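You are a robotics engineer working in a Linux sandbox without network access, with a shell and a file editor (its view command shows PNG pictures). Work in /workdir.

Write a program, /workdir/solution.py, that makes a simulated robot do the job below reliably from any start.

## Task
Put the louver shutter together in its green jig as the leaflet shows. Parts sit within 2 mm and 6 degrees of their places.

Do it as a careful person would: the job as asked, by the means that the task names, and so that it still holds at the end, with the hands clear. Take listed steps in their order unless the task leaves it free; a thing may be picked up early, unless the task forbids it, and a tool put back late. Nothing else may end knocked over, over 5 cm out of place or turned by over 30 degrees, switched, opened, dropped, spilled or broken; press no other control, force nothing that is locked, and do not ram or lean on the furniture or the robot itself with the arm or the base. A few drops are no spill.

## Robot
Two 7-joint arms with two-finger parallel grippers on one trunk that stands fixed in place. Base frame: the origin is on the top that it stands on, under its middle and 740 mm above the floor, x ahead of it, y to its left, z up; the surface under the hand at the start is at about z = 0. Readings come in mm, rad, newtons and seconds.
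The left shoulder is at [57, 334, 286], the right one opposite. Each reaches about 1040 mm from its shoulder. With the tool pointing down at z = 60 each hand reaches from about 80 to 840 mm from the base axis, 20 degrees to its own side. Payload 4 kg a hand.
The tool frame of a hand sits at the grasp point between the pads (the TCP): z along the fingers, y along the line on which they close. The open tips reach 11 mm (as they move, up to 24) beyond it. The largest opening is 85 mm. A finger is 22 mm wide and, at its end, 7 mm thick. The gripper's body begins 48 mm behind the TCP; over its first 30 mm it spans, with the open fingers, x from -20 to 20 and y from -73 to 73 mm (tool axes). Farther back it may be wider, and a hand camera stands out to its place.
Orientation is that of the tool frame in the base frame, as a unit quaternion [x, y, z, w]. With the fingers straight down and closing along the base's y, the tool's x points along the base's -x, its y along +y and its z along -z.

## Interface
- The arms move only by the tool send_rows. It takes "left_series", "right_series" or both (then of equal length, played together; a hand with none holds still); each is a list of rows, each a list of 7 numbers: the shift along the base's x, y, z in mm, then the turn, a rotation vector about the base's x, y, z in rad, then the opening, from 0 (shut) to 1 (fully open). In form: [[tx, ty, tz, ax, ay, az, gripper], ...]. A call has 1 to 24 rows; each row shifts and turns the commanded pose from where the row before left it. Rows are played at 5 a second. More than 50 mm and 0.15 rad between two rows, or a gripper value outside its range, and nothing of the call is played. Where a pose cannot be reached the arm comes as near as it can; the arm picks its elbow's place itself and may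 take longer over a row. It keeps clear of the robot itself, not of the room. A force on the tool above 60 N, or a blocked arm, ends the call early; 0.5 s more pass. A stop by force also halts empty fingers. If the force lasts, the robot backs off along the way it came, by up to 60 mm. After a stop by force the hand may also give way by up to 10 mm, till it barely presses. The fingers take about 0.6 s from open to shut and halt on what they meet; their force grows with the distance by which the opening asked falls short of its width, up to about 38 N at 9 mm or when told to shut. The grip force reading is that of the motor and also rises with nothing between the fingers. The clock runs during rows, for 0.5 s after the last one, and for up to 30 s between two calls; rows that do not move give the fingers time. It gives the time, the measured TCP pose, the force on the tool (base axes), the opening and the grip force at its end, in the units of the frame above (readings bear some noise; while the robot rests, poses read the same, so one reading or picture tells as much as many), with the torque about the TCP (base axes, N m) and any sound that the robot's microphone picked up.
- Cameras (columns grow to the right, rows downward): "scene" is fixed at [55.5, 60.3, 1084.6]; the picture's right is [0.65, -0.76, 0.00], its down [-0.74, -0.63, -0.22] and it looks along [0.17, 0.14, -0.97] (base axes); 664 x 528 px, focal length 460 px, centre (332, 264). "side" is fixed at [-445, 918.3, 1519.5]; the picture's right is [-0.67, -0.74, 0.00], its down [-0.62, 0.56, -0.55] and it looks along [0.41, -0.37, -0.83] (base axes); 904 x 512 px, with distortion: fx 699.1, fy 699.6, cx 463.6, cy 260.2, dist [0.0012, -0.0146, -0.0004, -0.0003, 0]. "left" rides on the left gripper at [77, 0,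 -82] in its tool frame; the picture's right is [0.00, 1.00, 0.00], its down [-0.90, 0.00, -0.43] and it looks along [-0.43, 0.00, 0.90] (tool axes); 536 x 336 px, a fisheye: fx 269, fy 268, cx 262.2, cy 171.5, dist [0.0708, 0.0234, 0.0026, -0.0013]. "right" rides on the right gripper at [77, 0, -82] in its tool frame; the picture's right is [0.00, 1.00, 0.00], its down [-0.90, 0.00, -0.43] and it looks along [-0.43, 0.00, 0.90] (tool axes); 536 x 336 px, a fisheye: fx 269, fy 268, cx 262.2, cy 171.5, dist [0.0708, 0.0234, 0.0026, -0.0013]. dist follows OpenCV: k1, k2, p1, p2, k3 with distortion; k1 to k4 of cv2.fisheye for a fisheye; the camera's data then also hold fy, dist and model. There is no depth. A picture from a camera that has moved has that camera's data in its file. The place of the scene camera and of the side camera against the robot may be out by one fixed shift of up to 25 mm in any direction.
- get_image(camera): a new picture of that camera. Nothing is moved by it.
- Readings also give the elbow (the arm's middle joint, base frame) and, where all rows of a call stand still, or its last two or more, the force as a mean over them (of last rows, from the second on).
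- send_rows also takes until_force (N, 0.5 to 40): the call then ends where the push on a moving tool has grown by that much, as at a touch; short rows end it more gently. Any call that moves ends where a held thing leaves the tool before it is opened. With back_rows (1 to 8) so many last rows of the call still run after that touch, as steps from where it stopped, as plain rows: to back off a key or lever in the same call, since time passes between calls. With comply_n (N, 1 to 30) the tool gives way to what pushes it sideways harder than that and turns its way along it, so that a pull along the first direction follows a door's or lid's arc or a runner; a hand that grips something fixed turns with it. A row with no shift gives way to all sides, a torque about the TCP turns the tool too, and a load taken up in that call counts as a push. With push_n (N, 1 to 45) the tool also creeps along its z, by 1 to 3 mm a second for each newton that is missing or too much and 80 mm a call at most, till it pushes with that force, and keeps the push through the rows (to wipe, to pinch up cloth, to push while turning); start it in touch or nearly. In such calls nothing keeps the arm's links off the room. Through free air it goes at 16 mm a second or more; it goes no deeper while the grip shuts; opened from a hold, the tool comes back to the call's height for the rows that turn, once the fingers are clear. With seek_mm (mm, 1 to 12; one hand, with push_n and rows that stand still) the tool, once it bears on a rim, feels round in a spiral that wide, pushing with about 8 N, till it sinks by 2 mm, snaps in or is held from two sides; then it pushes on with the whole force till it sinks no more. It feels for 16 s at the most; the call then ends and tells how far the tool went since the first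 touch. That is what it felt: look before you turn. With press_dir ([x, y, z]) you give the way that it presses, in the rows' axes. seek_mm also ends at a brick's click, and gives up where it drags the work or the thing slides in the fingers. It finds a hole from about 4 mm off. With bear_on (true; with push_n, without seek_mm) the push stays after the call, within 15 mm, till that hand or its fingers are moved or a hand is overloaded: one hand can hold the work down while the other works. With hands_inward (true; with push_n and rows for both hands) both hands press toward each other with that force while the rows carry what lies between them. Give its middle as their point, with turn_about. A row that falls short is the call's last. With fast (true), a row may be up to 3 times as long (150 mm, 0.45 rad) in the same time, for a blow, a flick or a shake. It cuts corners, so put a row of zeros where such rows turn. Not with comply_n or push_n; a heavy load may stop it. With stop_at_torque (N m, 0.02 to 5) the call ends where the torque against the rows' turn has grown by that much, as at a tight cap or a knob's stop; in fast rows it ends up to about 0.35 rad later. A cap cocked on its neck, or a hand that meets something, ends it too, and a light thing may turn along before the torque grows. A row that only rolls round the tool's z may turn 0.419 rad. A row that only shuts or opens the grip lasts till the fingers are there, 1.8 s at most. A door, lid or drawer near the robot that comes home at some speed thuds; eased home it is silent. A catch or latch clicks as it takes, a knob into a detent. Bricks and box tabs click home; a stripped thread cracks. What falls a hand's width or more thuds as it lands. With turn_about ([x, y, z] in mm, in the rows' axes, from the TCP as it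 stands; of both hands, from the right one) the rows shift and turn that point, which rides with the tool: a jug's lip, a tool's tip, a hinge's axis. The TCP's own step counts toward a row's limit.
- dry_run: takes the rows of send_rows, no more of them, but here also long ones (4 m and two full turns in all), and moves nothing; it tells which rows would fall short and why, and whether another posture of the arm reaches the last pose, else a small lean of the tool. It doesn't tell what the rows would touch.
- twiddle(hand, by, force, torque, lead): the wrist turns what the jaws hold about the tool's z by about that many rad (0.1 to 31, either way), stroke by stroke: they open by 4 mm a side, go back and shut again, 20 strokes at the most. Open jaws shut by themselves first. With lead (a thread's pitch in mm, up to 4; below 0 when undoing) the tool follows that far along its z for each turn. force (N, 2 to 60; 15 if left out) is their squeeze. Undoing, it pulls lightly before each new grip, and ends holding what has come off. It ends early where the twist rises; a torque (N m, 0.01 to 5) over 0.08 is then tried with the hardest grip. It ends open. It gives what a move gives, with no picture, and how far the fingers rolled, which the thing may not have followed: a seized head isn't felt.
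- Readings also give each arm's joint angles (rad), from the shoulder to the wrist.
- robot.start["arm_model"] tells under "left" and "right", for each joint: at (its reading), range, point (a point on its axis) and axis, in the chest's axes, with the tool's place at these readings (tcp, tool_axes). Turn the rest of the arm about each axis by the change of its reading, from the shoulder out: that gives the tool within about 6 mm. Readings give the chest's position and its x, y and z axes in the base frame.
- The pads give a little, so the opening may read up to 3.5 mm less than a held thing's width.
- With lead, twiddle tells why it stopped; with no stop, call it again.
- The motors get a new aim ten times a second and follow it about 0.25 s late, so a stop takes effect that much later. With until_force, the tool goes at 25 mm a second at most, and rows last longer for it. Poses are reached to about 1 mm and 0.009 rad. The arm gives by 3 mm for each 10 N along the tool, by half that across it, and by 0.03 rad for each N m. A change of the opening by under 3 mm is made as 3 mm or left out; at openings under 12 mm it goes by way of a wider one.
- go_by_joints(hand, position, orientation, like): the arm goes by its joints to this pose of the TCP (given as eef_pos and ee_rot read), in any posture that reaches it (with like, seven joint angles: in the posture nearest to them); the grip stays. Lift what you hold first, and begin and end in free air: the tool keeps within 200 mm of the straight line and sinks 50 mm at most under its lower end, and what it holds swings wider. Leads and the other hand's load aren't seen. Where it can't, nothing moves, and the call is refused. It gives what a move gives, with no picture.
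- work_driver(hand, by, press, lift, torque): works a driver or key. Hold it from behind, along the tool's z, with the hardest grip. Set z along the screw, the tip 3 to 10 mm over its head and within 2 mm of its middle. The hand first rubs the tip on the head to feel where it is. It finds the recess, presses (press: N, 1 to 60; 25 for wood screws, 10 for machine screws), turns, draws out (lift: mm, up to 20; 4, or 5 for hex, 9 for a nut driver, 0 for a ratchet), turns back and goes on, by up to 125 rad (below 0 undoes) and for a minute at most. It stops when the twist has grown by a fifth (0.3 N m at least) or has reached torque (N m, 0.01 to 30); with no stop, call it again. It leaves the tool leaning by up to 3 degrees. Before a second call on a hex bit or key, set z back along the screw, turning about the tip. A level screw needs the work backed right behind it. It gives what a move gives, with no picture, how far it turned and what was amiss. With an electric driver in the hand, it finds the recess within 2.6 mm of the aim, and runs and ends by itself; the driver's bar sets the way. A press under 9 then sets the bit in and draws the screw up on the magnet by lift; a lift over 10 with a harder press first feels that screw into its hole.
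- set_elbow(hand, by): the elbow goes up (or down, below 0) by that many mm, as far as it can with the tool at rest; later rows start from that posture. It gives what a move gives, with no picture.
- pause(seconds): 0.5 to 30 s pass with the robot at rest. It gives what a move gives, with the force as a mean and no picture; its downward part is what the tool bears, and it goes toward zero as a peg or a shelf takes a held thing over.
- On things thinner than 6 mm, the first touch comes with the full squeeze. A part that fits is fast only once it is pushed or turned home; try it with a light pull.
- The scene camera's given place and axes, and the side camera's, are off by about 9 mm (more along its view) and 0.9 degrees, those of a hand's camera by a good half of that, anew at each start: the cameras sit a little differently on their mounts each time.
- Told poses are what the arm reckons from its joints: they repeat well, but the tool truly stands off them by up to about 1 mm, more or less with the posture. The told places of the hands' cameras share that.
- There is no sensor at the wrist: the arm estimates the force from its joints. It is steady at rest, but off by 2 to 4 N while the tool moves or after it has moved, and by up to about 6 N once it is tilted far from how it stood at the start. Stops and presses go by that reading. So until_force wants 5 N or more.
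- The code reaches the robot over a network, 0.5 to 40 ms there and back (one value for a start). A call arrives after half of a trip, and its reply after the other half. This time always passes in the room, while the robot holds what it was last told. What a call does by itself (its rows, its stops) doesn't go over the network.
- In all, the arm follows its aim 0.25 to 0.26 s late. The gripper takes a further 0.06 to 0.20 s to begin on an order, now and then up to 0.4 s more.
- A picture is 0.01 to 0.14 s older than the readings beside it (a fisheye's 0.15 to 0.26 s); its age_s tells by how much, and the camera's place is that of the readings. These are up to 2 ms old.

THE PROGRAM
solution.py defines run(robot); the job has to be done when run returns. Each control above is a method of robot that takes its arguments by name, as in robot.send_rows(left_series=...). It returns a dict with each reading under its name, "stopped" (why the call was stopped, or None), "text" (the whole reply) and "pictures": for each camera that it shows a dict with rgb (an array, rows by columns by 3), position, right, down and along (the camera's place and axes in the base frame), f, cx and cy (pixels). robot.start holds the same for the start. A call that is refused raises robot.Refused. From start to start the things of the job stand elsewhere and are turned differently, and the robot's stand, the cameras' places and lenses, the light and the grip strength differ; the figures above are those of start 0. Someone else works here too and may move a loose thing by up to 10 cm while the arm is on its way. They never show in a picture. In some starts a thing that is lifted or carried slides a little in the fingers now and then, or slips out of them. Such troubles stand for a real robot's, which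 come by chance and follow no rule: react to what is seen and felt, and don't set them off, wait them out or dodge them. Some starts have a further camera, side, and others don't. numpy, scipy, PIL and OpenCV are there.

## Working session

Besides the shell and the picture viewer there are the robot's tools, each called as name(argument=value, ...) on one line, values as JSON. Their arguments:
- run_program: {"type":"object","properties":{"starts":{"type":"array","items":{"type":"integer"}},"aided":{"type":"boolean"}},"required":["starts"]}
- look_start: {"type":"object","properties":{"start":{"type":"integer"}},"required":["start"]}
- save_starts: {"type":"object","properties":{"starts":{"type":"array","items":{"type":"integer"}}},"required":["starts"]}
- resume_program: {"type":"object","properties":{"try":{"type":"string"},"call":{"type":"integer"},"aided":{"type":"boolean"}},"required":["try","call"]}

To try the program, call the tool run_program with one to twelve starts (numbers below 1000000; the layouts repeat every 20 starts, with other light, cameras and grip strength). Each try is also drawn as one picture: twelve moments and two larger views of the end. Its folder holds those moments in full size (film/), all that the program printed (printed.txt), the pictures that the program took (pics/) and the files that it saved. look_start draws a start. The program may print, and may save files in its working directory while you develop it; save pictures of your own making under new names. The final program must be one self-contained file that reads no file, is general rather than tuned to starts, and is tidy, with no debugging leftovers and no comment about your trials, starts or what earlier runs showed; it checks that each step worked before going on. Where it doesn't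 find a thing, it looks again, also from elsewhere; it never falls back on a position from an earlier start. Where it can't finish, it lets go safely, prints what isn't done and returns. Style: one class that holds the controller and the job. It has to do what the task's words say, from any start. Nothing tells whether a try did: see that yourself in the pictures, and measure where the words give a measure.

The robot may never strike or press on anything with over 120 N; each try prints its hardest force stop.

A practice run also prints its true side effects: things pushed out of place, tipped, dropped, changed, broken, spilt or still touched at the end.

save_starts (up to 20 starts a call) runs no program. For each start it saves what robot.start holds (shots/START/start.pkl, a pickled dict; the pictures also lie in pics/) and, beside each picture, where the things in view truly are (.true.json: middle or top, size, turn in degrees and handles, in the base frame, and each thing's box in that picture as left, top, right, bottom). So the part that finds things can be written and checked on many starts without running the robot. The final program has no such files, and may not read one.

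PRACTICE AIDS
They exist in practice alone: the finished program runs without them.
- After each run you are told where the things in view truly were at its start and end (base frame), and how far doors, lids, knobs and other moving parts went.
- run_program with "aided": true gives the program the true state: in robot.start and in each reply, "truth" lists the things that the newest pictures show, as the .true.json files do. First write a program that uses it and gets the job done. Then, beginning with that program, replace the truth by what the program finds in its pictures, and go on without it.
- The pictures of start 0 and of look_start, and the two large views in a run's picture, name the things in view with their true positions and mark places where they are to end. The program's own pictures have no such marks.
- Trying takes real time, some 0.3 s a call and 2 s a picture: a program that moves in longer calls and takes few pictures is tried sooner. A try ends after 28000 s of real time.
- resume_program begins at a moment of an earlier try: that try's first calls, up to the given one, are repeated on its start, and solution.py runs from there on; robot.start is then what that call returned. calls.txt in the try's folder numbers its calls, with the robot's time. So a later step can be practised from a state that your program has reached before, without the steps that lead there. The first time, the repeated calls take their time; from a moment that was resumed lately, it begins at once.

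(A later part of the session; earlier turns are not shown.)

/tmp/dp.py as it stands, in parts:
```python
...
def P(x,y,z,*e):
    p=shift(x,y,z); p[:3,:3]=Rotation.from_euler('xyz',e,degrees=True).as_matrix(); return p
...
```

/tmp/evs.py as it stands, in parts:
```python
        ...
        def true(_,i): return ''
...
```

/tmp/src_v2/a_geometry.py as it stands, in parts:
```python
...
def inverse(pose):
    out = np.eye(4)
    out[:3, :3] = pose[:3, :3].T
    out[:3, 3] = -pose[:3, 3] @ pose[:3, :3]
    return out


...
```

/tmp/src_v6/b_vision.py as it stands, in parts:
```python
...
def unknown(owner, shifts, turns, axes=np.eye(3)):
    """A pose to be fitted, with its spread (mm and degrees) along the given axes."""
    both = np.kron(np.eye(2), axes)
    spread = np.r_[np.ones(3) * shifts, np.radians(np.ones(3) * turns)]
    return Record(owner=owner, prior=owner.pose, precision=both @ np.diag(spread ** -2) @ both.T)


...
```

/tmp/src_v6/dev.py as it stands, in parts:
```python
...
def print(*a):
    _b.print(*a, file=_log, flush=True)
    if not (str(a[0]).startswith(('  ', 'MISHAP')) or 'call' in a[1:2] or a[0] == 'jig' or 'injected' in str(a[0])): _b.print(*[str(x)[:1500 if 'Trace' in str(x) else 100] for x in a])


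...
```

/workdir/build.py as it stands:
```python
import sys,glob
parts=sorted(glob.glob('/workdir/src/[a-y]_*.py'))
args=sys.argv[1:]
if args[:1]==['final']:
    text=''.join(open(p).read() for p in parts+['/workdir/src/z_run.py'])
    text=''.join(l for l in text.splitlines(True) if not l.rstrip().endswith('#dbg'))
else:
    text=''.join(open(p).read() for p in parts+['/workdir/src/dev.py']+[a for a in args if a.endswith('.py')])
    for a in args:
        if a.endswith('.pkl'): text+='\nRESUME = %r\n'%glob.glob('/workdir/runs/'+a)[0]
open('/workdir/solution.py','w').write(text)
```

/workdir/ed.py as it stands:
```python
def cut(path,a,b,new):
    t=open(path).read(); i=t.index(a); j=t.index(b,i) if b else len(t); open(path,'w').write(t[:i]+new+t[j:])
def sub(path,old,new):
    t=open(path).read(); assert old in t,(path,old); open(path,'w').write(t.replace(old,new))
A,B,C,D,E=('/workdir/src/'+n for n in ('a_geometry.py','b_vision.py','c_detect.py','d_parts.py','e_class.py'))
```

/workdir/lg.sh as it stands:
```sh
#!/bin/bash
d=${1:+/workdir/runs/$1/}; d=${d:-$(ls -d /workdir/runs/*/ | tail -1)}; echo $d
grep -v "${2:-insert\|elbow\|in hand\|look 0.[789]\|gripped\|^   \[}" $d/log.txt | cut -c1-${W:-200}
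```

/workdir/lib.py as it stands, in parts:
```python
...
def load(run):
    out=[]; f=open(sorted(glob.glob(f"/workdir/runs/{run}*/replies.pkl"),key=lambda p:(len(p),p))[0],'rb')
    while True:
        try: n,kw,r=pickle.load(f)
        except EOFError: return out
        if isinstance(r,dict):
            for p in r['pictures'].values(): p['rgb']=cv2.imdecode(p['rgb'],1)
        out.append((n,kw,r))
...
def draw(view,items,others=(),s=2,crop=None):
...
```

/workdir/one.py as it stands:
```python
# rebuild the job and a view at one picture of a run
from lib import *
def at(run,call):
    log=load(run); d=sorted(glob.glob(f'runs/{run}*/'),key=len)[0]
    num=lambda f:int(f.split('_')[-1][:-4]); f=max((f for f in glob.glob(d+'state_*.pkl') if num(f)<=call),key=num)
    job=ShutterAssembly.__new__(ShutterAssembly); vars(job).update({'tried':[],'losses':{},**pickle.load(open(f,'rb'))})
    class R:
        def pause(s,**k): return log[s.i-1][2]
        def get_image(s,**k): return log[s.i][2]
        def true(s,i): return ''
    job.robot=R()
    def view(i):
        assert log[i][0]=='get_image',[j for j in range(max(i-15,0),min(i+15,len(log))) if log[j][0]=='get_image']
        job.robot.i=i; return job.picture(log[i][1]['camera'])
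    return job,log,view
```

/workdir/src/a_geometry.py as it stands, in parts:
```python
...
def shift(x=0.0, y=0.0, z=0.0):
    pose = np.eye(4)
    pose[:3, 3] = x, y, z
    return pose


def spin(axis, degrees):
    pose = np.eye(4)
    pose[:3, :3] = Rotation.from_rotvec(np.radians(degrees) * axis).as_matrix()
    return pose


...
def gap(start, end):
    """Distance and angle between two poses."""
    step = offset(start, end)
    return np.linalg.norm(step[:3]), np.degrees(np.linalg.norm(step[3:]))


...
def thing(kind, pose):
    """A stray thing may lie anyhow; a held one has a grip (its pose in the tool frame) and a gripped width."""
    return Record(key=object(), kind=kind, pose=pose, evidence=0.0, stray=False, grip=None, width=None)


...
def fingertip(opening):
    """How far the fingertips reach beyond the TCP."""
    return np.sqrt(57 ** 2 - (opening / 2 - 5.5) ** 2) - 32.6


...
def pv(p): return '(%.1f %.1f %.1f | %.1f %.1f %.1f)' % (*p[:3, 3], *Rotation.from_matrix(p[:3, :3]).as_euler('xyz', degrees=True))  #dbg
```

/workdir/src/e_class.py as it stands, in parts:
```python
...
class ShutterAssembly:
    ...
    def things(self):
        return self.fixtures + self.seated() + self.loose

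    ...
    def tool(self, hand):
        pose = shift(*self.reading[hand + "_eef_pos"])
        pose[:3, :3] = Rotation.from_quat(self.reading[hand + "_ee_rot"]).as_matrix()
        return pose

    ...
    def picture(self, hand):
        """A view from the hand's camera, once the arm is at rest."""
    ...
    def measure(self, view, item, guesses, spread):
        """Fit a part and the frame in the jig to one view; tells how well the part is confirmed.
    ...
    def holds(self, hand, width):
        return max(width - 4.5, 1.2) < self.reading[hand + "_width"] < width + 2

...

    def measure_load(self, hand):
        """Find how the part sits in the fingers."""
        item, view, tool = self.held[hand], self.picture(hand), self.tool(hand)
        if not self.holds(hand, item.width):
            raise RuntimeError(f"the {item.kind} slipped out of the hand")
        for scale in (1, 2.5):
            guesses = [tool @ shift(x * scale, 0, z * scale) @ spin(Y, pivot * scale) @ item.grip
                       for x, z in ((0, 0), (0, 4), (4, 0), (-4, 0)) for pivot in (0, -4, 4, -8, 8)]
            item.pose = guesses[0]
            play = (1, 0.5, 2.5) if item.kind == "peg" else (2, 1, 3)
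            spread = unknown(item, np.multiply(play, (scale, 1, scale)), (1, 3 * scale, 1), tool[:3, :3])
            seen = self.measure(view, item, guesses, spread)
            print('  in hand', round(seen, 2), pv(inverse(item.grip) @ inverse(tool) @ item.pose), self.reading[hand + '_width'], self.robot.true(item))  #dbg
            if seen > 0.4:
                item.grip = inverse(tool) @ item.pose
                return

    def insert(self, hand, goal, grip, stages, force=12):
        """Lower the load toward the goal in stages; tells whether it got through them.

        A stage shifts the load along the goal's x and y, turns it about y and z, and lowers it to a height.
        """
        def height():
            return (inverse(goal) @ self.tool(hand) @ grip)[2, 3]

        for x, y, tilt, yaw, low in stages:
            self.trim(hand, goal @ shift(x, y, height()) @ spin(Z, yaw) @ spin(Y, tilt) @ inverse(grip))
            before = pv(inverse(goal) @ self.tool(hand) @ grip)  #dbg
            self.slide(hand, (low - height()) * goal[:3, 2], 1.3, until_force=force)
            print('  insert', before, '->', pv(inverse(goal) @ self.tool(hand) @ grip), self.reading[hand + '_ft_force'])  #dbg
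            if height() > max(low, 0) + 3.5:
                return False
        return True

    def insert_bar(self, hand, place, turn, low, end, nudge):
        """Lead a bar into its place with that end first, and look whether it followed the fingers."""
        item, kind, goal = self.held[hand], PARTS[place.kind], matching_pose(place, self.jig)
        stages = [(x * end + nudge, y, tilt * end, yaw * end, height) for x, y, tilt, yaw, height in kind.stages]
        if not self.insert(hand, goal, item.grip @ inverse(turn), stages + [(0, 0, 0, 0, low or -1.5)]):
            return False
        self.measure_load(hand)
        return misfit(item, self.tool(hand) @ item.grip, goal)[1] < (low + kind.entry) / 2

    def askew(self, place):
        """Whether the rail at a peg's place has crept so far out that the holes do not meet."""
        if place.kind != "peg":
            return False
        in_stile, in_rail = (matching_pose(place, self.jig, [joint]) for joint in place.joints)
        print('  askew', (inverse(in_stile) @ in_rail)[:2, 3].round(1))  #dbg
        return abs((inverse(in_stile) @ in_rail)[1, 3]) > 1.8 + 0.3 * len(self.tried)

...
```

run_program(starts=[69,34,49,1015], aided=true)

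```text
start 69: the program ran to its end; ended at 74 s after 41 calls; force stops 0; side effects: none; picture: runs/042_start69/film.png
truly, at the start (base frame, mm): hinge stile middle [338.0, 385.0, 14.0], turned -178.0 degrees; plain stile middle [366.0, 469.0, 14.0], turned 175.0 degrees; shutter rail middle [430.0, -128.0, 14.0], turned 5.0 degrees; cover strip middle [308.0, 572.0, 5.0], turned 3.0 degrees; shutter rail middle [514.0, -183.0, 14.0], turned 1.0 degrees; cover strip middle [456.0, 641.0, 5.0], turned 5.0 degrees; corner peg middle [512.0, -34.0, 19.0], turned 131.0 degrees; corner peg middle [653.0, -72.0, 19.0], turned -27.0 degrees; corner peg middle [566.0, -178.0, 19.0], turned -16.0 degrees; corner peg middle [195.0, 26.0, 19.0], turned -59.0 degrees; louver slat middle [302.0, -76.0, 22.0], turned -90.0 degrees; louver slat middle [302.0, -104.0, 22.0], turned -90.0 degrees; louver slat middle [302.0, -132.0, 22.0], turned -90.0 degrees; louver slat middle [302.0, -160.0, 22.0], turned -90.0 degrees; louver slat middle [302.0, -188.0, 22.0], turned -90.0 degrees; louver slat middle [302.0, -216.0, 22.0], turned -90.0 degrees
truly, at the end (base frame, mm): hinge stile middle [338.0, 385.0, 14.0], turned -178.0 degrees; plain stile middle [366.0, 469.0, 14.0], turned 175.0 degrees; shutter rail middle [430.0, -128.0, 14.0], turned 5.0 degrees; cover strip middle [308.0, 572.0, 5.0], turned 3.0 degrees; shutter rail middle [514.0, -183.0, 14.0], turned 1.0 degrees; cover strip middle [456.0, 641.0, 5.0], turned 5.0 degrees; corner peg middle [512.0, -34.0, 19.0], turned 131.0 degrees; corner peg middle [653.0, -72.0, 19.0], turned -27.0 degrees; corner peg middle [566.0, -178.0, 19.0], turned -16.0 degrees; corner peg middle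 [195.0, 26.0, 19.0], turned -59.0 degrees; louver slat middle [302.0, -76.0, 22.0], turned -90.0 degrees; louver slat middle [302.0, -104.0, 22.0], turned -90.0 degrees; louver slat middle [302.0, -132.0, 22.0], turned -90.0 degrees; louver slat middle [302.0, -160.0, 22.0], turned -90.0 degrees; louver slat middle [302.0, -188.0, 22.0], turned -90.0 degrees; louver slat middle [302.0, -216.0, 22.0], turned -90.0 degrees
views 10 [[-45, 16, 34, 88, -9, 80, 20], [-41, 16, 41, 88, -11, 79, 22]]
calls 41 real 24 cpu 4 robot t 74.1

start 34: the program ran to its end; ended at 64 s after 39 calls; force stops 0; side effects: none; picture: runs/042_start34/film.png
truly, at the start (base frame, mm): hinge stile middle [370.0, 258.0, 14.0], turned 175.0 degrees; plain stile middle [490.0, 335.0, 14.0], turned 178.0 degrees; shutter rail middle [309.0, -496.0, 14.0], turned 61.0 degrees; cover strip middle [357.0, 398.0, 5.0], turned 0.0 degrees; shutter rail middle [481.0, -373.0, 14.0], turned 14.0 degrees; cover strip middle [254.0, 484.0, 5.0], turned 8.0 degrees; corner peg middle [465.0, 50.0, 19.0], turned -127.0 degrees; corner peg middle [488.0, 173.0, 19.0], turned -140.0 degrees; corner peg middle [620.0, -321.0, 19.0], turned -87.0 degrees; corner peg middle [490.0, 97.0, 19.0], turned 158.0 degrees; louver slat middle [302.0, -226.0, 22.0], turned -90.0 degrees; louver slat middle [302.0, -254.0, 22.0], turned -90.0 degrees; louver slat middle [302.0, -282.0, 22.0], turned -90.0 degrees; louver slat middle [302.0, -310.0, 22.0], turned -90.0 degrees; louver slat middle [302.0, -338.0, 22.0], turned -90.0 degrees; louver slat middle [302.0, -366.0, 22.0], turned -90.0 degrees
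truly, at the end (base frame, mm): hinge stile middle [370.0, 258.0, 14.0], turned 175.0 degrees; plain stile middle [490.0, 335.0, 14.0], turned 178.0 degrees; shutter rail middle [309.0, -496.0, 14.0], turned 61.0 degrees; cover strip middle [357.0, 398.0, 5.0], turned 0.0 degrees; shutter rail middle [481.0, -373.0, 14.0], turned 14.0 degrees; cover strip middle [254.0, 484.0, 5.0], turned 8.0 degrees; corner peg middle [465.0, 50.0, 19.0], turned -127.0 degrees; corner peg middle [488.0, 173.0, 19.0], turned -140.0 degrees; corner peg middle [620.0, -321.0, 19.0], turned -87.0 degrees; corner peg middle [490.0, 97.0, 19.0], turned 158.0 degrees; louver slat middle [302.0, -226.0, 22.0], turned -90.0 degrees; louver slat middle [302.0, -254.0, 22.0], turned -90.0 degrees; louver slat middle [302.0, -282.0, 22.0], turned -90.0 degrees; louver slat middle [302.0, -310.0, 22.0], turned -90.0 degrees; louver slat middle [302.0, -338.0, 22.0], turned -90.0 degrees; louver slat middle [302.0, -366.0, 22.0], turned -90.0 degrees
views 10 [[-39, 17, 43, 88, -11, 79, 22], [-55, 15, 21, 88, -5, 78, 16]]
calls 39 real 22 cpu 3 robot t 64.0

start 49: the program ran to its end; ended at 70 s after 41 calls; force stops 0; side effects: none; picture: runs/042_start49/film.png
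truly, at the start (base frame, mm): hinge stile middle [338.0, 385.0, 14.0], turned -178.0 degrees; plain stile middle [366.0, 469.0, 14.0], turned 175.0 degrees; shutter rail middle [430.0, -128.0, 14.0], turned 5.0 degrees; cover strip middle [308.0, 572.0, 5.0], turned 3.0 degrees; shutter rail middle [514.0, -183.0, 14.0], turned 1.0 degrees; cover strip middle [456.0, 641.0, 5.0], turned 5.0 degrees; corner peg middle [512.0, -34.0, 19.0], turned 131.0 degrees; corner peg middle [653.0, -72.0, 19.0], turned -27.0 degrees; corner peg middle [566.0, -178.0, 19.0], turned -16.0 degrees; corner peg middle [195.0, 26.0, 19.0], turned -59.0 degrees; louver slat middle [302.0, -76.0, 22.0], turned -90.0 degrees; louver slat middle [302.0, -104.0, 22.0], turned -90.0 degrees; louver slat middle [302.0, -132.0, 22.0], turned -90.0 degrees; louver slat middle [302.0, -160.0, 22.0], turned -90.0 degrees; louver slat middle [302.0, -188.0, 22.0], turned -90.0 degrees; louver slat middle [302.0, -216.0, 22.0], turned -90.0 degrees
truly, at the end (base frame, mm): hinge stile middle [338.0, 385.0, 14.0], turned -178.0 degrees; plain stile middle [366.0, 469.0, 14.0], turned 175.0 degrees; shutter rail middle [430.0, -128.0, 14.0], turned 5.0 degrees; cover strip middle [308.0, 572.0, 5.0], turned 3.0 degrees; shutter rail middle [514.0, -183.0, 14.0], turned 1.0 degrees; cover strip middle [456.0, 641.0, 5.0], turned 5.0 degrees; corner peg middle [512.0, -34.0, 19.0], turned 131.0 degrees; corner peg middle [653.0, -72.0, 19.0], turned -27.0 degrees; corner peg middle [566.0, -178.0, 19.0], turned -16.0 degrees; corner peg middle [195.0, 26.0, 19.0], turned -59.0 degrees; louver slat middle [302.0, -76.0, 22.0], turned -90.0 degrees; louver slat middle [302.0, -104.0, 22.0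], turned -90.0 degrees; louver slat middle [302.0, -132.0, 22.0], turned -90.0 degrees; louver slat middle [302.0, -160.0, 22.0], turned -90.0 degrees; louver slat middle [302.0, -188.0, 22.0], turned -90.0 degrees; louver slat middle [302.0, -216.0, 22.0], turned -90.0 degrees
views 10 [[-60, 15, 14, 87, -4, 79, 14], [-38, 17, 44, 88, -12, 80, 23]]
calls 41 real 23 cpu 4 robot t 70.0

start 1015: the program ran to its end; ended at 73 s after 40 calls; force stops 0; side effects: none; picture: runs/042_start1015/film.png
truly, at the start (base frame, mm): hinge stile middle [395.0, 255.0, 14.0], turned 178.0 degrees; plain stile middle [518.0, 338.0, 14.0], turned 1.0 degrees; shutter rail middle [458.0, -273.0, 14.0], turned 6.0 degrees; cover strip middle [386.0, 399.0, 5.0], turned -3.0 degrees; shutter rail middle [260.0, -482.0, 14.0], turned -64.0 degrees; cover strip middle [300.0, 505.0, 5.0], turned -1.0 degrees; corner peg middle [464.0, -149.0, 19.0], turned 127.0 degrees; corner peg middle [315.0, -162.0, 19.0], turned -150.0 degrees; corner peg middle [504.0, 143.0, 19.0], turned 161.0 degrees; corner peg middle [519.0, -339.0, 19.0], turned -89.0 degrees; louver slat middle [302.0, -226.0, 22.0], turned -90.0 degrees; louver slat middle [302.0, -254.0, 22.0], turned -90.0 degrees; louver slat middle [302.0, -282.0, 22.0], turned -90.0 degrees; louver slat middle [302.0, -310.0, 22.0], turned -90.0 degrees; louver slat middle [302.0, -338.0, 22.0], turned -90.0 degrees; louver slat middle [302.0, -366.0, 22.0], turned -90.0 degrees
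truly, at the end (base frame, mm): hinge stile middle [395.0, 255.0, 14.0], turned 178.0 degrees; plain stile middle [518.0, 338.0, 14.0], turned 1.0 degrees; shutter rail middle [458.0, -273.0, 14.0], turned 6.0 degrees; cover strip middle [386.0, 399.0, 5.0], turned -3.0 degrees; shutter rail middle [260.0, -482.0, 14.0], turned -64.0 degrees; cover strip middle [300.0, 505.0, 5.0], turned -1.0 degrees; corner peg middle [464.0, -149.0, 19.0], turned 127.0 degrees; corner peg middle [315.0, -162.0, 19.0], turned -150.0 degrees; corner peg middle [504.0, 143.0, 19.0], turned 161.0 degrees; corner peg middle [519.0, -339.0, 19.0], turned -89.0 degrees; louver slat middle [302.0, -226.0, 22.0], turned -90.0 degrees; louver slat middle [302.0, -254.0, 22.0], turned -90.0 degrees; louver slat middle [302.0, -282.0, 22.0], turned -90.0 degrees; louver slat middle [302.0, -310.0, 22.0], turned -90.0 degrees; louver slat middle [302.0, -338.0, 22.0], turned -90.0 degrees; louver slat middle [302.0, -366.0, 22.0], turned -90.0 degrees
views 10 [[-37, 17, 45, 88, -12, 80, 23], [-42, 16, 38, 88, -10, 79, 21]]
calls 40 real 25 cpu 4 robot t 72.6
```

```bash
cd /workdir; for d in runs/041*; do echo $d; cat $d/log.txt | cut -c1-200; done; for s in 70 71 72 73; do W=200 ./lg.sh 040_start$s 'elbow\|askew\|gripped\|cross\|centred' | grep -B14 -A12 "MISHAP" | cut -c1-170 > /tmp/m$s.txt; done; wc -l /tmp/m7*.txt
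```

```text
runs/041*
  27 /tmp/m70.txt
  27 /tmp/m71.txt
  55 /tmp/m72.txt
  27 /tmp/m73.txt
 136 totalcat: 'runs/041*/log.txt': No such file or directory
```

```bash
cd /workdir; W=170 ./lg.sh 040_start71 'elbow\|askew\|gripped\|cross\|centred\|stopped in row' | sed -n '/^slat 1 call/,/^slat 3 call/p'; W=170 ./lg.sh 040_start72 | sed -n '/^peg 4 call/,/^slat 1 call/p;/^cover 1 call/,$p' | head -40
```

```text
slat 1 call 289 left cost 0.2 0.1 grip (-5.9 0.0 26.3 | 180.0 14.0 180.0) 15.6  cpu 0.1
  look 0.74 (251.1 -275.3 22.1 | -0.0 -0.0 0.0) moved [-1.1  1.  -0. ] 
  in hand 0.73 (1.0 -0.7 -1.8 | -0.4 -0.4 0.2) 5.9 
  insert (-3.2 -0.2 44.8 | -0.1 6.0 0.2) -> (-3.1 0.4 28.1 | 0.0 6.0 0.2) [4.5, -2.3, 0.8]
  insert (0.5 0.3 28.2 | -0.3 3.2 -0.3) -> (0.4 0.3 24.8 | -0.3 3.2 -0.3) [-4.7, -1.1, 8.1]
  insert (0.1 0.2 25.6 | -0.0 0.1 0.1) -> (-0.1 0.4 14.7 | -0.1 -0.4 0.1) [-0.5, 1.4, 2.4]
  in hand 0.73 (0.1 -0.1 0.1 | -0.2 -0.1 -0.1) 5.9 
  insert (3.0 0.0 44.4 | 0.1 -6.3 -0.1) -> (3.2 1.1 28.7 | 0.1 -6.3 -0.1) [3.0, -0.5, -0.1]
  insert (-1.1 -0.2 29.3 | 0.3 -3.4 0.1) -> (-1.6 0.3 22.8 | 0.2 -3.2 0.3) [1.6, 3.0, 4.6]
  insert (-0.2 0.4 22.6 | -0.0 0.0 0.1) -> (-0.7 0.3 10.3 | -0.1 0.0 0.1) [1.7, 0.2, 5.8]
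  in hand 0.75 (0.1 -0.2 -0.1 | -0.2 -0.3 0.2) 5.9 
  confirm 0.83 (-0.3 -0.6 -2.2 | -0.6 -0.1 -0.0) [ 0.5 -2.3] 
slat 2 call 341 left cost 0.4 0.3 grip (-5.9 0.0 26.3 | 180.0 14.0 180.0) 15.6  cpu 0.1
  look 0.82 (251.6 -303.4 22.1 | -0.0 -0.0 0.1) moved [-0.7  1.  -0. ] 
  in hand 0.31 (1.4 -0.5 -0.2 | 0.1 5.9 0.3) 5.9 
  in hand 0.4 (-2.6 0.1 12.8 | -0.1 2.1 0.4) 5.9 
  insert (2.5 -0.1 47.0 | -0.0 -5.8 0.2) -> (2.7 0.4 29.5 | -0.0 -5.8 0.2) [2.3, 1.1, 2.9]
  insert (-0.9 -0.3 29.6 | -0.2 -2.7 0.1) -> (-1.1 -0.7 25.9 | -0.1 -3.5 -0.0) [0.9, -2.1, 6.5]
  in hand 0.35 (2.9 -0.4 5.3 | -0.0 0.6 0.6) 5.9 
  in hand 0.36 (-0.4 -0.3 14.6 | 0.1 -2.0 0.1) 5.9 
  insert (-3.0 0.3 43.4 | -0.1 5.8 0.1) -> (-3.1 -0.1 32.2 | -0.0 5.3 0.3) [-0.3, -4.1, 8.7]
  in hand 0.32 (0.2 -1.1 -3.9 | -0.1 8.0 0.1) 5.9 
  in hand 0.39 (-7.4 -0.3 -11.7 | 0.0 18.4 0.6) 5.9 
  insert (3.6 -0.3 42.7 | -0.0 -5.9 0.2) -> (3.6 -0.6 28.5 | -0.0 -5.9 0.2) [0.3, -0.3, 3.2]
  insert (0.2 -0.2 28.4 | -0.0 -3.0 -0.2) -> (0.4 -0.5 25.1 | -0.0 -3.5 -0.0) [-1.9, -2.0, 9.2]
  insert (-0.2 0.3 24.4 | 0.2 0.0 -0.0) -> (-3.5 0.9 15.1 | 0.0 0.7 0.1) [-0.7, 0.1, 3.7]
  in hand 0.45 (4.1 -0.7 9.3 | -0.5 -0.8 0.2) 5.9 
  insert (-4.3 0.3 55.3 | -0.0 5.9 0.2) -> (-4.1 -0.0 29.8 | -0.0 5.7 0.2) [0.4, -0.2, 4.1]
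  insert (-0.5 0.5 29.1 | 0.0 3.3 0.1) -> (-0.8 0.3 26.4 | 0.2 2.7 0.3) [0.7, -4.0, 6.0]
slat 2: it does not go in
MISHAP at call 408 left (277.6 -15.4 81.1 | 139.1 7.5 173.4) {'slat'}
  in hand 0.48 (-0.2 -0.1 0.9 | -0.6 -0.5 -0.6) 5.9 
  aside (425.0 180.0 13.0 | 0.0 0.0 150.0) 0.6 40
  gone slat (424.6 178.3 13.0 | -0.0 0.0 150.4) 0.4
  stray slat [4315, 993] [(0.89, '(430.9 174.8 12.3 | 0.5 0.4 -29.6)'), (0.55, '(281.9 67.4 44.9 | 86.4 -1.7 1.1)')]
  flat 0.87 (430.9 174.7 13.0 | 0.0 -0.0 -29.6)
  stray slat [1063] [(0.9, '(430.9 174.8 12.2 | 0.5 0.4 -29.6)'), (0.45, '(439.6 169.6 12.9 | -0.4 -0.2 -29.7)')]
  flat 0.88 (430.9 174.7 13.0 | 0.0 -0.0 -29.6)
  adopted 
slat 2 call 440 right cost 0.5 0.0 grip (-8.3 0.0 26.6 | -180.0 20.0 -180.0) 15.6  cpu 0.1
  look 0.67 (433.2 174.8 12.9 | -0.4 -1.2 -29.6) moved [ 2.3  0.1 -0.1] 
  in hand 0.8 (-0.5 0.2 0.2 | -0.3 0.2 -0.2) 5.9 
  insert (-2.7 -0.5 46.8 | 0.1 6.1 -0.2) -> (-2.7 0.6 29.1 | 0.1 6.1 -0.2) [-2.9, 1.6, 1.0]
  insert (1.3 -0.5 29.0 | -0.0 2.9 -0.3) -> (1.0 -0.5 23.1 | -0.0 2.9 -0.1) [-4.8, 1.6, 1.7]
  insert (0.1 -0.1 23.0 | 0.1 0.0 -0.1) -> (-0.4 0.0 9.0 | 0.2 0.2 -0.1) [-0.4, 2.3, 0.7]
  in hand 0.82 (-1.4 -0.1 0.7 | -0.1 -0.1 0.0) 5.9 
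  confirm 0.83 (0.1 -0.2 -1.6 | -0.6 -0.2 -0.2) [ 0.3 -1.5] 
slat 3 call 478 right cost 0.3 0.1 grip (8.3 0.0 26.6 | 180.0 20.0 -0.0) 15.6  cpu 0.2
peg 4 call 342 left cost 16.6 1.0 grip (-21.2 -0.0 16.0 | 0.0 90.0 0.0) 19.7 MEET (410.0 -280.0 85.0 | -180.0 60.0 -90.0)(0.0 -0.0 -26.4 | -0.0 0.0 0.0) cpu 0.7
  look 0.64 (410.9 -280.1 84.0 | -179.3 57.8 -90.0) moved [ 0.3 -0.9 -1.7] 
  askew [ 0.1 -0.6]
  askew [-0.3 -0.4]
  press -0.7 [-2.3, -2.1, 17.3] 
slat 1 call 398 right cost 0.1 0.1 grip (5.9 -0.0 26.3 | 180.0 14.0 -0.0) 15.6  cpu 0.1
cover 1 call 615 left cost 0.9 0.2 grip (55.0 -0.0 20.7 | 180.0 0.0 -0.0) 44  cpu 0.2
  cross cover 0.85 
cover 1: the cover slipped out of the hand
MISHAP at call 636 left (414.5 161.8 86.2 | -180.0 5.8 -89.9) {'cover'}
  stray cover [4944] [(0.87, '(385.4 216.6 45.1 | 179.9 0.2 -77.9)'), (0.63, '(381.9 232.8 44.9 | 179.9 0.1 -77.9)')]
  flat 0.87 (385.4 216.7 45.1 | 180.0 0.0 -77.9)
  stray cover [7849, 64] [(0.86, '(385.5 216.6 45.1 | 179.9 0.2 -78.0)'), (0.64, '(382.3 231.2 45.0 | 179.9 0.1 -78.0)')]
  flat 0.86 (385.5 216.8 45.1 | 180.0 0.0 -78.0)
  adopted 
cover 1 call 658 right cost 1.3 0.1 grip (-50.2 0.0 -22.5 | 0.0 12.0 180.0) 44  cpu 0.1
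  cross cover 0.84 
  centred [-0.7 -0.3] [0.1 0. ] [ 0.  -1.2] [1.1, 2.4, 1.8]
  confirm 0.94 (0.6 -0.3 -0.1 | 0.0 0.2 -0.0) [0.7 0.3] 
cover 2 call 697 left cost 1.3 0.1 grip (-59.8 0.0 22.5 | 180.0 12.0 180.0) 44  cpu 0.1
  cross cover 0.79 
  centred [-0.5  0. ] [-0.5  0. ] [-0.3  0.4] [-0.1, -0.1, 5.5]
  confirm 0.92 (-0.6 0.4 1.1 | -0.0 0.4 0.0) [1.  2.1] 
The shutter is together.
calls 745 real 602 cpu 88 robot t 1141.3
```

```bash
cd /workdir; cat > /tmp/v1.py <<'EOF'
import sys; sys.path.insert(0,'/workdir')
from one import *
exec(open('/tmp/dp.py').read().split('def dbg')[0].split('from lib import *')[1])
job,log,view=at('040_start71',345)
idx=[i for i in range(289,410) if log[i][0]=='get_image']; print(idx)
ims=[]
for i in [idx[1],idx[6],idx[7],idx[9]]:
    v=view(i); it=thing('slat',job.tool('left')@inverse(P(-5.9,0,26.3,180,14,180)))
    job.loose=[]
    ims.append(draw(v,[it],job.things(),3)[0:1008,500:1100])
cv2.imwrite('/tmp/a.png',cv2.resize(np.hstack(ims),None,fx=0.75,fy=0.75,interpolation=cv2.INTER_AREA))
EOF
python3 /tmp/v1.py
```

```text
[293, 298, 304, 321, 336, 341, 346, 354, 358, 371, 380, 396]
```

View /tmp/a.png

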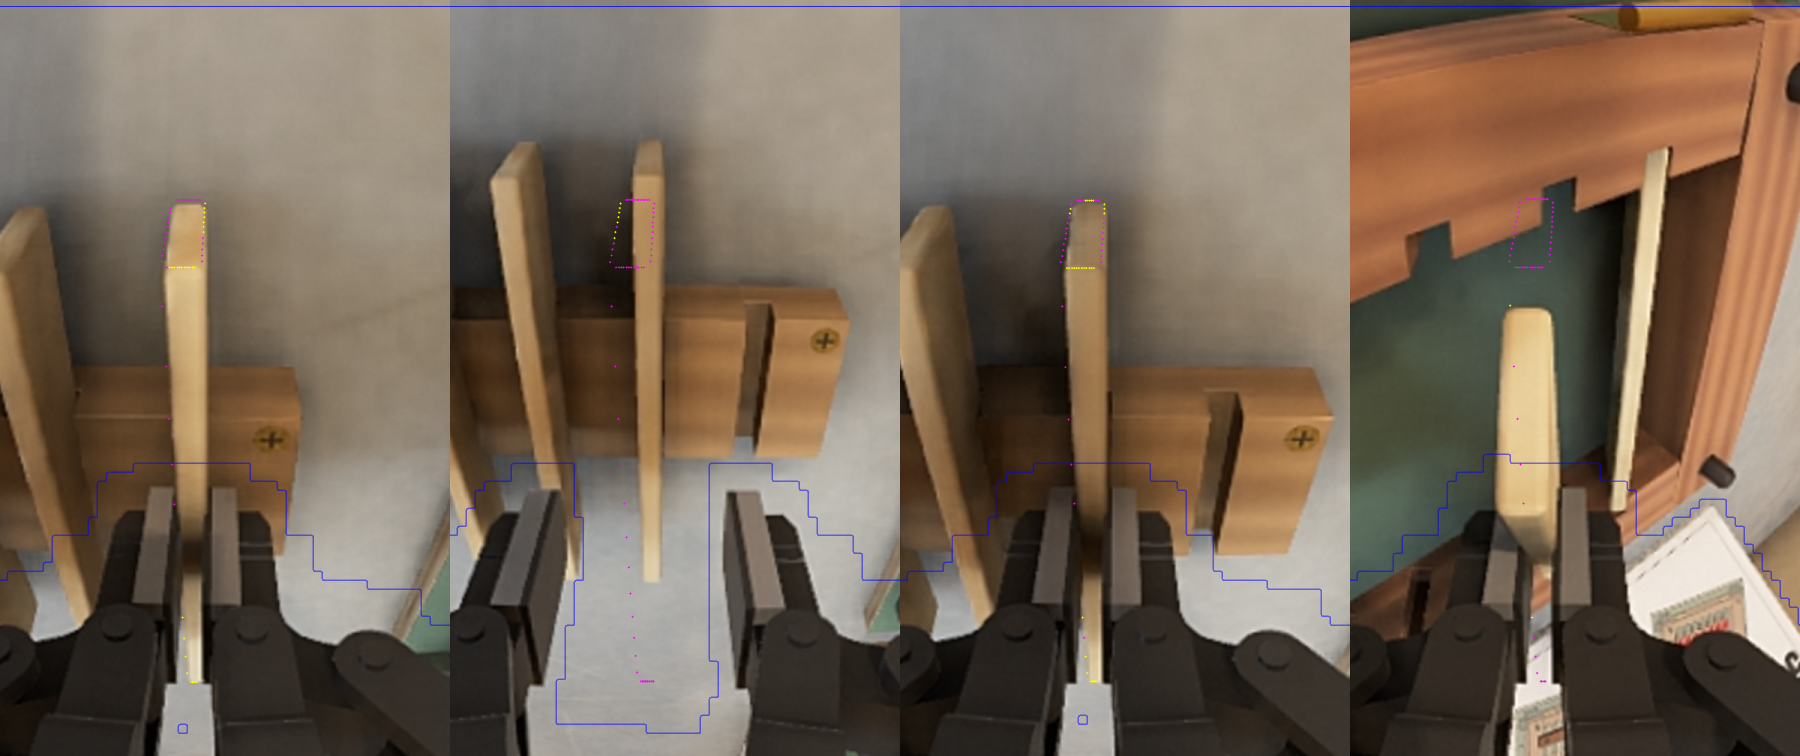

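```bash
cd /workdir; sed -i 's/for i in \[idx\[1\],idx\[6\],idx\[7\],idx\[9\]\]/for i in [304,358,380,396]/' /tmp/v1.py; python3 /tmp/v1.py; python3 - <<'EOF'
from lib import *
log=load('040_start71')
for i in range(354,372):
    n,kw,r=log[i]
    print(i,n,len(kw.get('left_series',[])),np.round(r.get('left_eef_pos',0),1),r.get('left_width'),r.get('left_ft_force'),r.get('left_torque'),(r.get('stopped') or '')[:40])
EOF
```

```text
[293, 298, 304, 321, 336, 341, 346, 354, 358, 371, 380, 396]
354 get_image 0 0 None None None 
355 send_rows 3 [ 245.5 -303.5   87.7] 5.9 [0.8, 1.7, -0.4] [-0.37, 0.15, 0.05] 
356 send_rows 14 [280.5 -19.5  84.2] 5.9 [2.6, 0.8, 2.2] [-0.45, 0.42, 0.07] 
357 pause 0 [280.5 -19.8  84.2] 5.9 [2.6, 0.8, 2.3] [-0.46, 0.43, 0.07] 
358 get_image 0 0 None None None 
359 send_rows 2 [280.  -18.8  84.1] 5.9 [2.6, 0.4, 0.4] [-0.12, 0.23, 0.12] 
360 send_rows 2 [281.4 -18.4  83.7] 5.9 [-0.2, 1.3, -0.4] [-0.13, -0.09, -0.16] 
361 send_rows 2 [280.5 -18.7  83.5] 5.9 [0.1, 2.0, -0.6] [-0.23, -0.08, -0.2] 
362 send_rows 15 [280.7  -7.1  70.4] 5.9 [2.3, 1.1, 2.9] [-0.52, 0.62, 0.2] 
363 send_rows 2 [277.6  -8.   70.4] 5.9 [0.5, 1.6, 1.1] [-0.28, 0.2, -0.09] 
364 send_rows 2 [278.4  -7.9  70.5] 5.9 [2.2, 1.8, 2.2] [-0.48, 0.42, 0.08] 
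365 send_rows 2 [278.4  -7.9  70.5] 5.9 [1.4, 1.2, 2.0] [-0.41, 0.29, -0.07] 
366 send_rows 2 [278.4  -7.9  70.4] 5.9 [1.4, 1.2, 2.0] [-0.42, 0.29, -0.06] 
367 send_rows 6 [277.9  -5.8  67.2] 5.9 [0.9, -2.1, 6.5] [-0.06, 0.01, 0.06] 
368 send_rows 2 [278.6 -17.4  80.9] 5.9 [2.1, -2.4, 0.1] [0.08, 0.27, 0.02] 
369 send_rows 1 [278.4 -17.2  80.7] 5.9 [2.0, -2.3, 0.0] [0.07, 0.25, 0.01] 
370 pause 0 [278.4 -17.2  80.7] 5.9 [2.1, -2.2, 0.0] [0.06, 0.26, 0.01] 
371 get_image 0 0 None None None 
```

View /tmp/a.png

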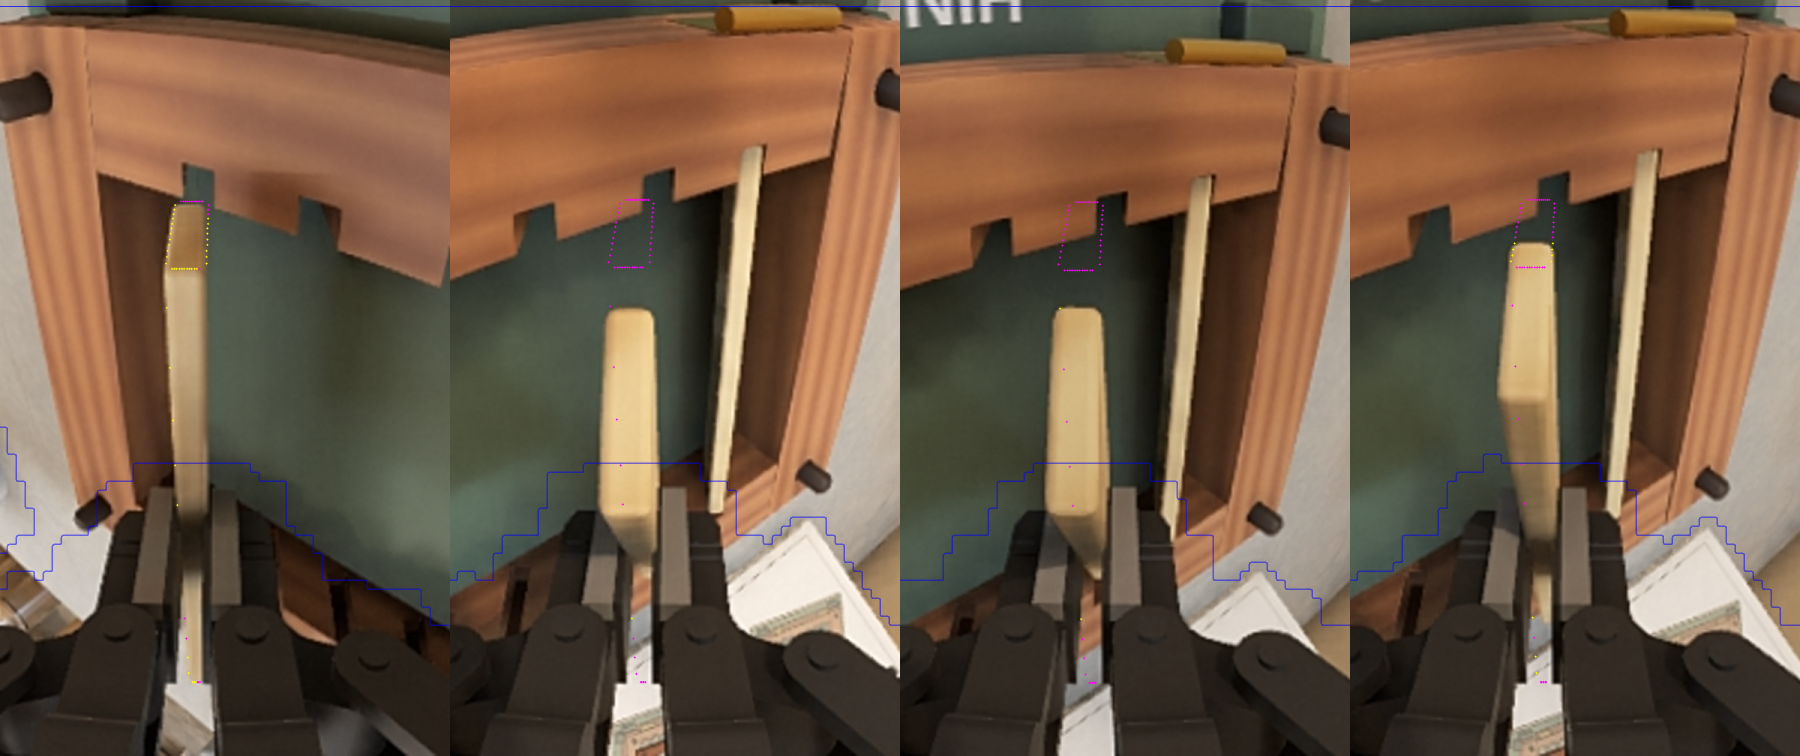

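```bash
cd /workdir; python3 - <<'EOF'
from ed import *
cut(E,'    def measure_load(self, hand):','    def insert(self, hand, goal','''    def measure_load(self, hand):
        """Find how the part sits in the fingers, in which it may have slid or swung; tells by what angle it has."""
        item, view, tool = self.held[hand], self.picture(hand), self.tool(hand)
        if not self.holds(hand, item.width):
            raise RuntimeError(f"the {item.kind} slipped out of the hand")
        pads, before, wanted = shift(z=fingertip(item.width) - 6), item.grip, 0.4
        for scale, swings in ((1, range(-8, 9, 4)), (2.5, range(-40, 41, 5))):
            item.pose = tool @ before
            play = np.multiply((1, 0.5, 2.5) if item.kind == "peg" else (2, 1, 3), (scale, 1, scale))
            spread = unknown(item, play, (1, 0.4 * max(swings), 1), tool[:3, :3])
            guesses = [tool @ shift(x * scale, 0, z * scale) @ pads @ spin(Y, swing) @ inverse(pads) @ before
                       for x, z in ((0, 0), (0, 4), (4, 0), (-4, 0)) for swing in swings]
            seen = self.measure(view, item, guesses, spread)
            print('  in hand', round(seen, 2), pv(inverse(before) @ inverse(tool) @ item.pose), self.reading[hand + '_width'], self.robot.true(item))  #dbg
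            if seen > wanted:
                item.grip, wanted = inverse(tool) @ item.pose, seen + 0.12
            if seen > 0.6:
                break
        return gap(before, item.grip)[1]

''')
sub(E,'''            self.measure_load(hand)
            if self.askew(place):
                return False''','''            if self.measure_load(hand) > 12 or self.askew(place):
                return False''')
EOF
cat > /tmp/v2.py <<'EOF'
import sys; sys.path.insert(0,'/workdir')
from one import *
exec(open('/tmp/dp.py').read().split('def dbg')[0].split('from lib import *')[1])
ims=[]
for i in [358,371,380,396]:
    job,log,view=at('040_start71',345)
    v=view(i); job.picture=lambda h:v; it=thing('slat',np.eye(4)); it.grip=inverse(P(-5.9,0,26.3,180,14,180)); it.width=5.6
    job.loose=[]; job.held={'left':it,'right':None}
    t=time.time(); print(job.measure_load('left'),time.time()-t); it.pose=job.tool('left')@it.grip
    ims.append(draw(v,[it],job.things(),3)[0:1008,500:1100])
cv2.imwrite('/tmp/a.png',cv2.resize(np.hstack(ims),None,fx=0.6,fy=0.6,interpolation=cv2.INTER_AREA))
EOF
python3 /tmp/v2.py; ls -la /tmp/slats.pkl; (time python3 /tmp/evs.py) 2>&1 | tail -22 | cut -c1-170
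```

```text
  in hand 0.31 (1.2 -0.5 -0.1 | 0.2 6.0 0.3) 5.9 
  in hand 0.61 (-8.0 0.4 10.1 | -0.5 30.3 -0.5) 5.9 
30.312896994764543 0.683250904083252
  in hand 0.33 (2.6 -0.5 5.8 | -0.2 0.6 0.5) 5.9 
  in hand 0.64 (-8.0 0.4 11.0 | -0.5 29.3 -0.5) 5.9 
29.269195071533897 0.6755285263061523
  in hand 0.32 (0.4 -1.0 -3.4 | -0.2 8.1 0.2) 5.9 
  in hand 0.67 (-3.0 0.1 -0.9 | 0.3 31.6 0.1) 5.9 
31.561315958123505 0.6605677604675293
  in hand 0.36 (5.3 -0.6 -1.8 | 0.1 -11.8 0.3) 5.9 
  in hand 0.6 (-1.2 -0.2 1.3 | 0.5 17.7 0.7) 5.9 
17.722325431768272 0.6586935520172119
-rw-r--r-- 1 agent agent 58439993 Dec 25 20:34 /tmp/slats.pkl
46 022_start8 292 right lean 14 [ 0.  -0.9 -3.6 -3.3  0.7 14. ] 0.65 (0.7 0.7 3.4 | 0.5 1.6 -0.4)
49 022_start8 354 right lean 14 [ 1.9  0.2  1.2  2.4  0.7 14. ] 0.66 (0.8 -0.3 -0.8 | -1.0 0.6 -0.6)
60 022_start8 639 right lean 14 [ 0.3 -0.6 -2.8  0.6  0.6 14. ] 0.61 (1.3 0.4 2.2 | 0.3 -0.2 -0.4)
62 022_start8 670 right lean 14 [ 2.4 -0.8  1.2 -5.6  0.7 14. ] 0.67 (1.0 0.6 -1.8 | 0.2 -4.1 -1.2)
171 033_start22 820 left lean 14 [ 0.4  0.8  2.3  0.2  0.5 14. ] 0.55 (-0.7 -0.6 -1.8 | 0.2 -0.1 0.2)
173 033_start25 794 left lean 14 [-3.7 -0.1 -0.6 -4.   0.7 14. ] 0.74 (-3.6 -0.0 1.0 | 0.3 -6.9 -0.3)
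180 033_start25 1129 left lean 14 [-1.1  0.3 -2.3 -2.4  0.8 14. ] 0.78 (-1.5 -0.2 2.3 | -0.8 -4.1 0.1)
183 033_start27 779 left lean 14 [ 0.5  0.8  3.3 -0.3  0.7 14. ] 0.7 (-0.1 -0.6 -0.9 | -0.5 -5.3 -0.1)
187 033_start27 992 left lean 14 [-0.6  0.  -2.6  1.5  0.6 14. ] 0.63 (-0.8 -0.4 1.9 | -0.6 2.2 -0.0)
188 033_start27 1007 left lean 14 [-1.2 -0.1  1.4  8.8  0.8 14. ] 0.8 (-2.1 -0.1 -3.1 | -0.0 17.5 -0.2)
189 033_start27 1022 left lean 14 [-0.8  0.1  2.1  9.9  0.8 14. ] 0.8 (-2.4 -0.3 -3.2 | -0.0 18.3 -0.2)
190 033_start27 1041 left lean 14 [-2.6  0.2  3.8 17.3  0.6 14. ] 0.62 (-1.4 -0.3 -5.4 | 0.1 14.3 0.0)
191 033_start27 1072 left lean 14 [-3.   0.6 -1.  -6.2  0.7 14. ] 0.74 (4.1 -0.2 2.5 | 0.1 8.9 -0.1)
192 033_start27 1086 left lean 14 [-4.7  0.4  6.6 12.   0.8 14. ] 0.76 (5.0 -0.4 -3.1 | -0.1 1.0 -0.2)
193 033_start27 1129 left lean 14 [-0.4  0.7  2.3 -1.5  0.6 14. ] 0.61 (0.3 -0.1 0.1 | 0.0 5.7 -0.0)
lean 14.0 173 mean [ 0.28  0.01  0.16 -0.32  0.77] sd [0.97 0.53 1.17 2.28 0.08] bad 7
lean 20.0 27 mean [ 0.18 -0.09 -0.2  -0.06  0.75] sd [0.83 0.67 1.02 1.09 0.06] bad 1
lean 26.0 3 mean [-0.08 -0.74 -1.46  0.09  0.7 ] sd [0.75 0.25 0.74 1.18 0.02] bad 0

real	1m4.665s
user	1m2.811s
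sys	0m1.940s
```

```bash
cd /workdir; cat exp/next.py; python3 build.py exp/next.py 040_start71/state_341.pkl
```

```text
def experiment(job):
    for place in [p for p in job.places if not p.item][:globals().get('N', 1)]:
        job.robot.checkpoint(job); job.fill(place)
```

resume_program(try="040_start71", call=341, aided=true)

```text
start 71: the program ran to its end; ended at 749 s after 134 calls; force stops 0; side effects: none; picture: runs/043_start71/film.png
truly, at the start (base frame, mm): hinge stile middle [247.0, 180.0, 14.0], turned -178.0 degrees; plain stile middle [258.0, 258.0, 14.0], turned -172.0 degrees; shutter rail middle [378.0, -437.0, 14.0], turned 167.0 degrees; cover strip middle [270.0, 338.0, 5.0], turned -179.0 degrees; shutter rail middle [561.0, -377.0, 14.0], turned 41.0 degrees; cover strip middle [372.0, 432.0, 5.0], turned -11.0 degrees; corner peg middle [452.0, -35.0, 19.0], turned 84.0 degrees; corner peg middle [418.0, 27.0, 19.0], turned -56.0 degrees; corner peg middle [446.0, 25.0, 19.0], turned -161.0 degrees; corner peg middle [93.0, -75.0, 19.0], turned -176.0 degrees; louver slat middle [252.0, -276.0, 22.0], turned -90.0 degrees; louver slat middle [252.0, -304.0, 22.0], turned -90.0 degrees; louver slat middle [252.0, -332.0, 22.0], turned -90.0 degrees; louver slat middle [252.0, -360.0, 22.0], turned -90.0 degrees; louver slat middle [252.0, -388.0, 22.0], turned -90.0 degrees; louver slat middle [252.0, -416.0, 22.0], turned -90.0 degrees
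truly, at the end (base frame, mm): hinge stile middle [206.0, -30.0, 26.0], turned -90.0 degrees; plain stile middle [365.0, -30.0, 26.0], turned -90.0 degrees; shutter rail middle [287.0, -161.0, 26.0], turned -90.0 degrees; cover strip middle [270.0, 338.0, 5.0], turned -179.0 degrees; shutter rail middle [287.0, 100.0, 26.0], turned 90.0 degrees; cover strip middle [372.0, 432.0, 5.0], turned -11.0 degrees; corner peg middle [209.0, -160.0, 34.0], turned 34.0 degrees; corner peg middle [365.0, 101.0, 34.0], turned -123.0 degrees; corner peg middle [366.0, -160.0, 34.0], turned -169.0 degrees; corner peg middle [209.0, 100.0, 34.0], turned 147.0 degrees; louver slat middle [287.0, 57.0, 28.0], turned -90.0 degrees; louver slat middle [287.0, 28.0, 28.0], turned 90.0 degrees; louver slat middle [252.0, -332.0, 22.0], turned -90.0 degrees; louver slat middle [252.0, -360.0, 22.0], turned -90.0 degrees; louver slat middle [252.0, -388.0, 22.0], turned -90.0 degrees; louver slat middle [252.0, -416.0, 22.0], turned -90.0 degrees
slat 2: it does not go in
calls 475 real 119 cpu 17 robot t 749.2
```

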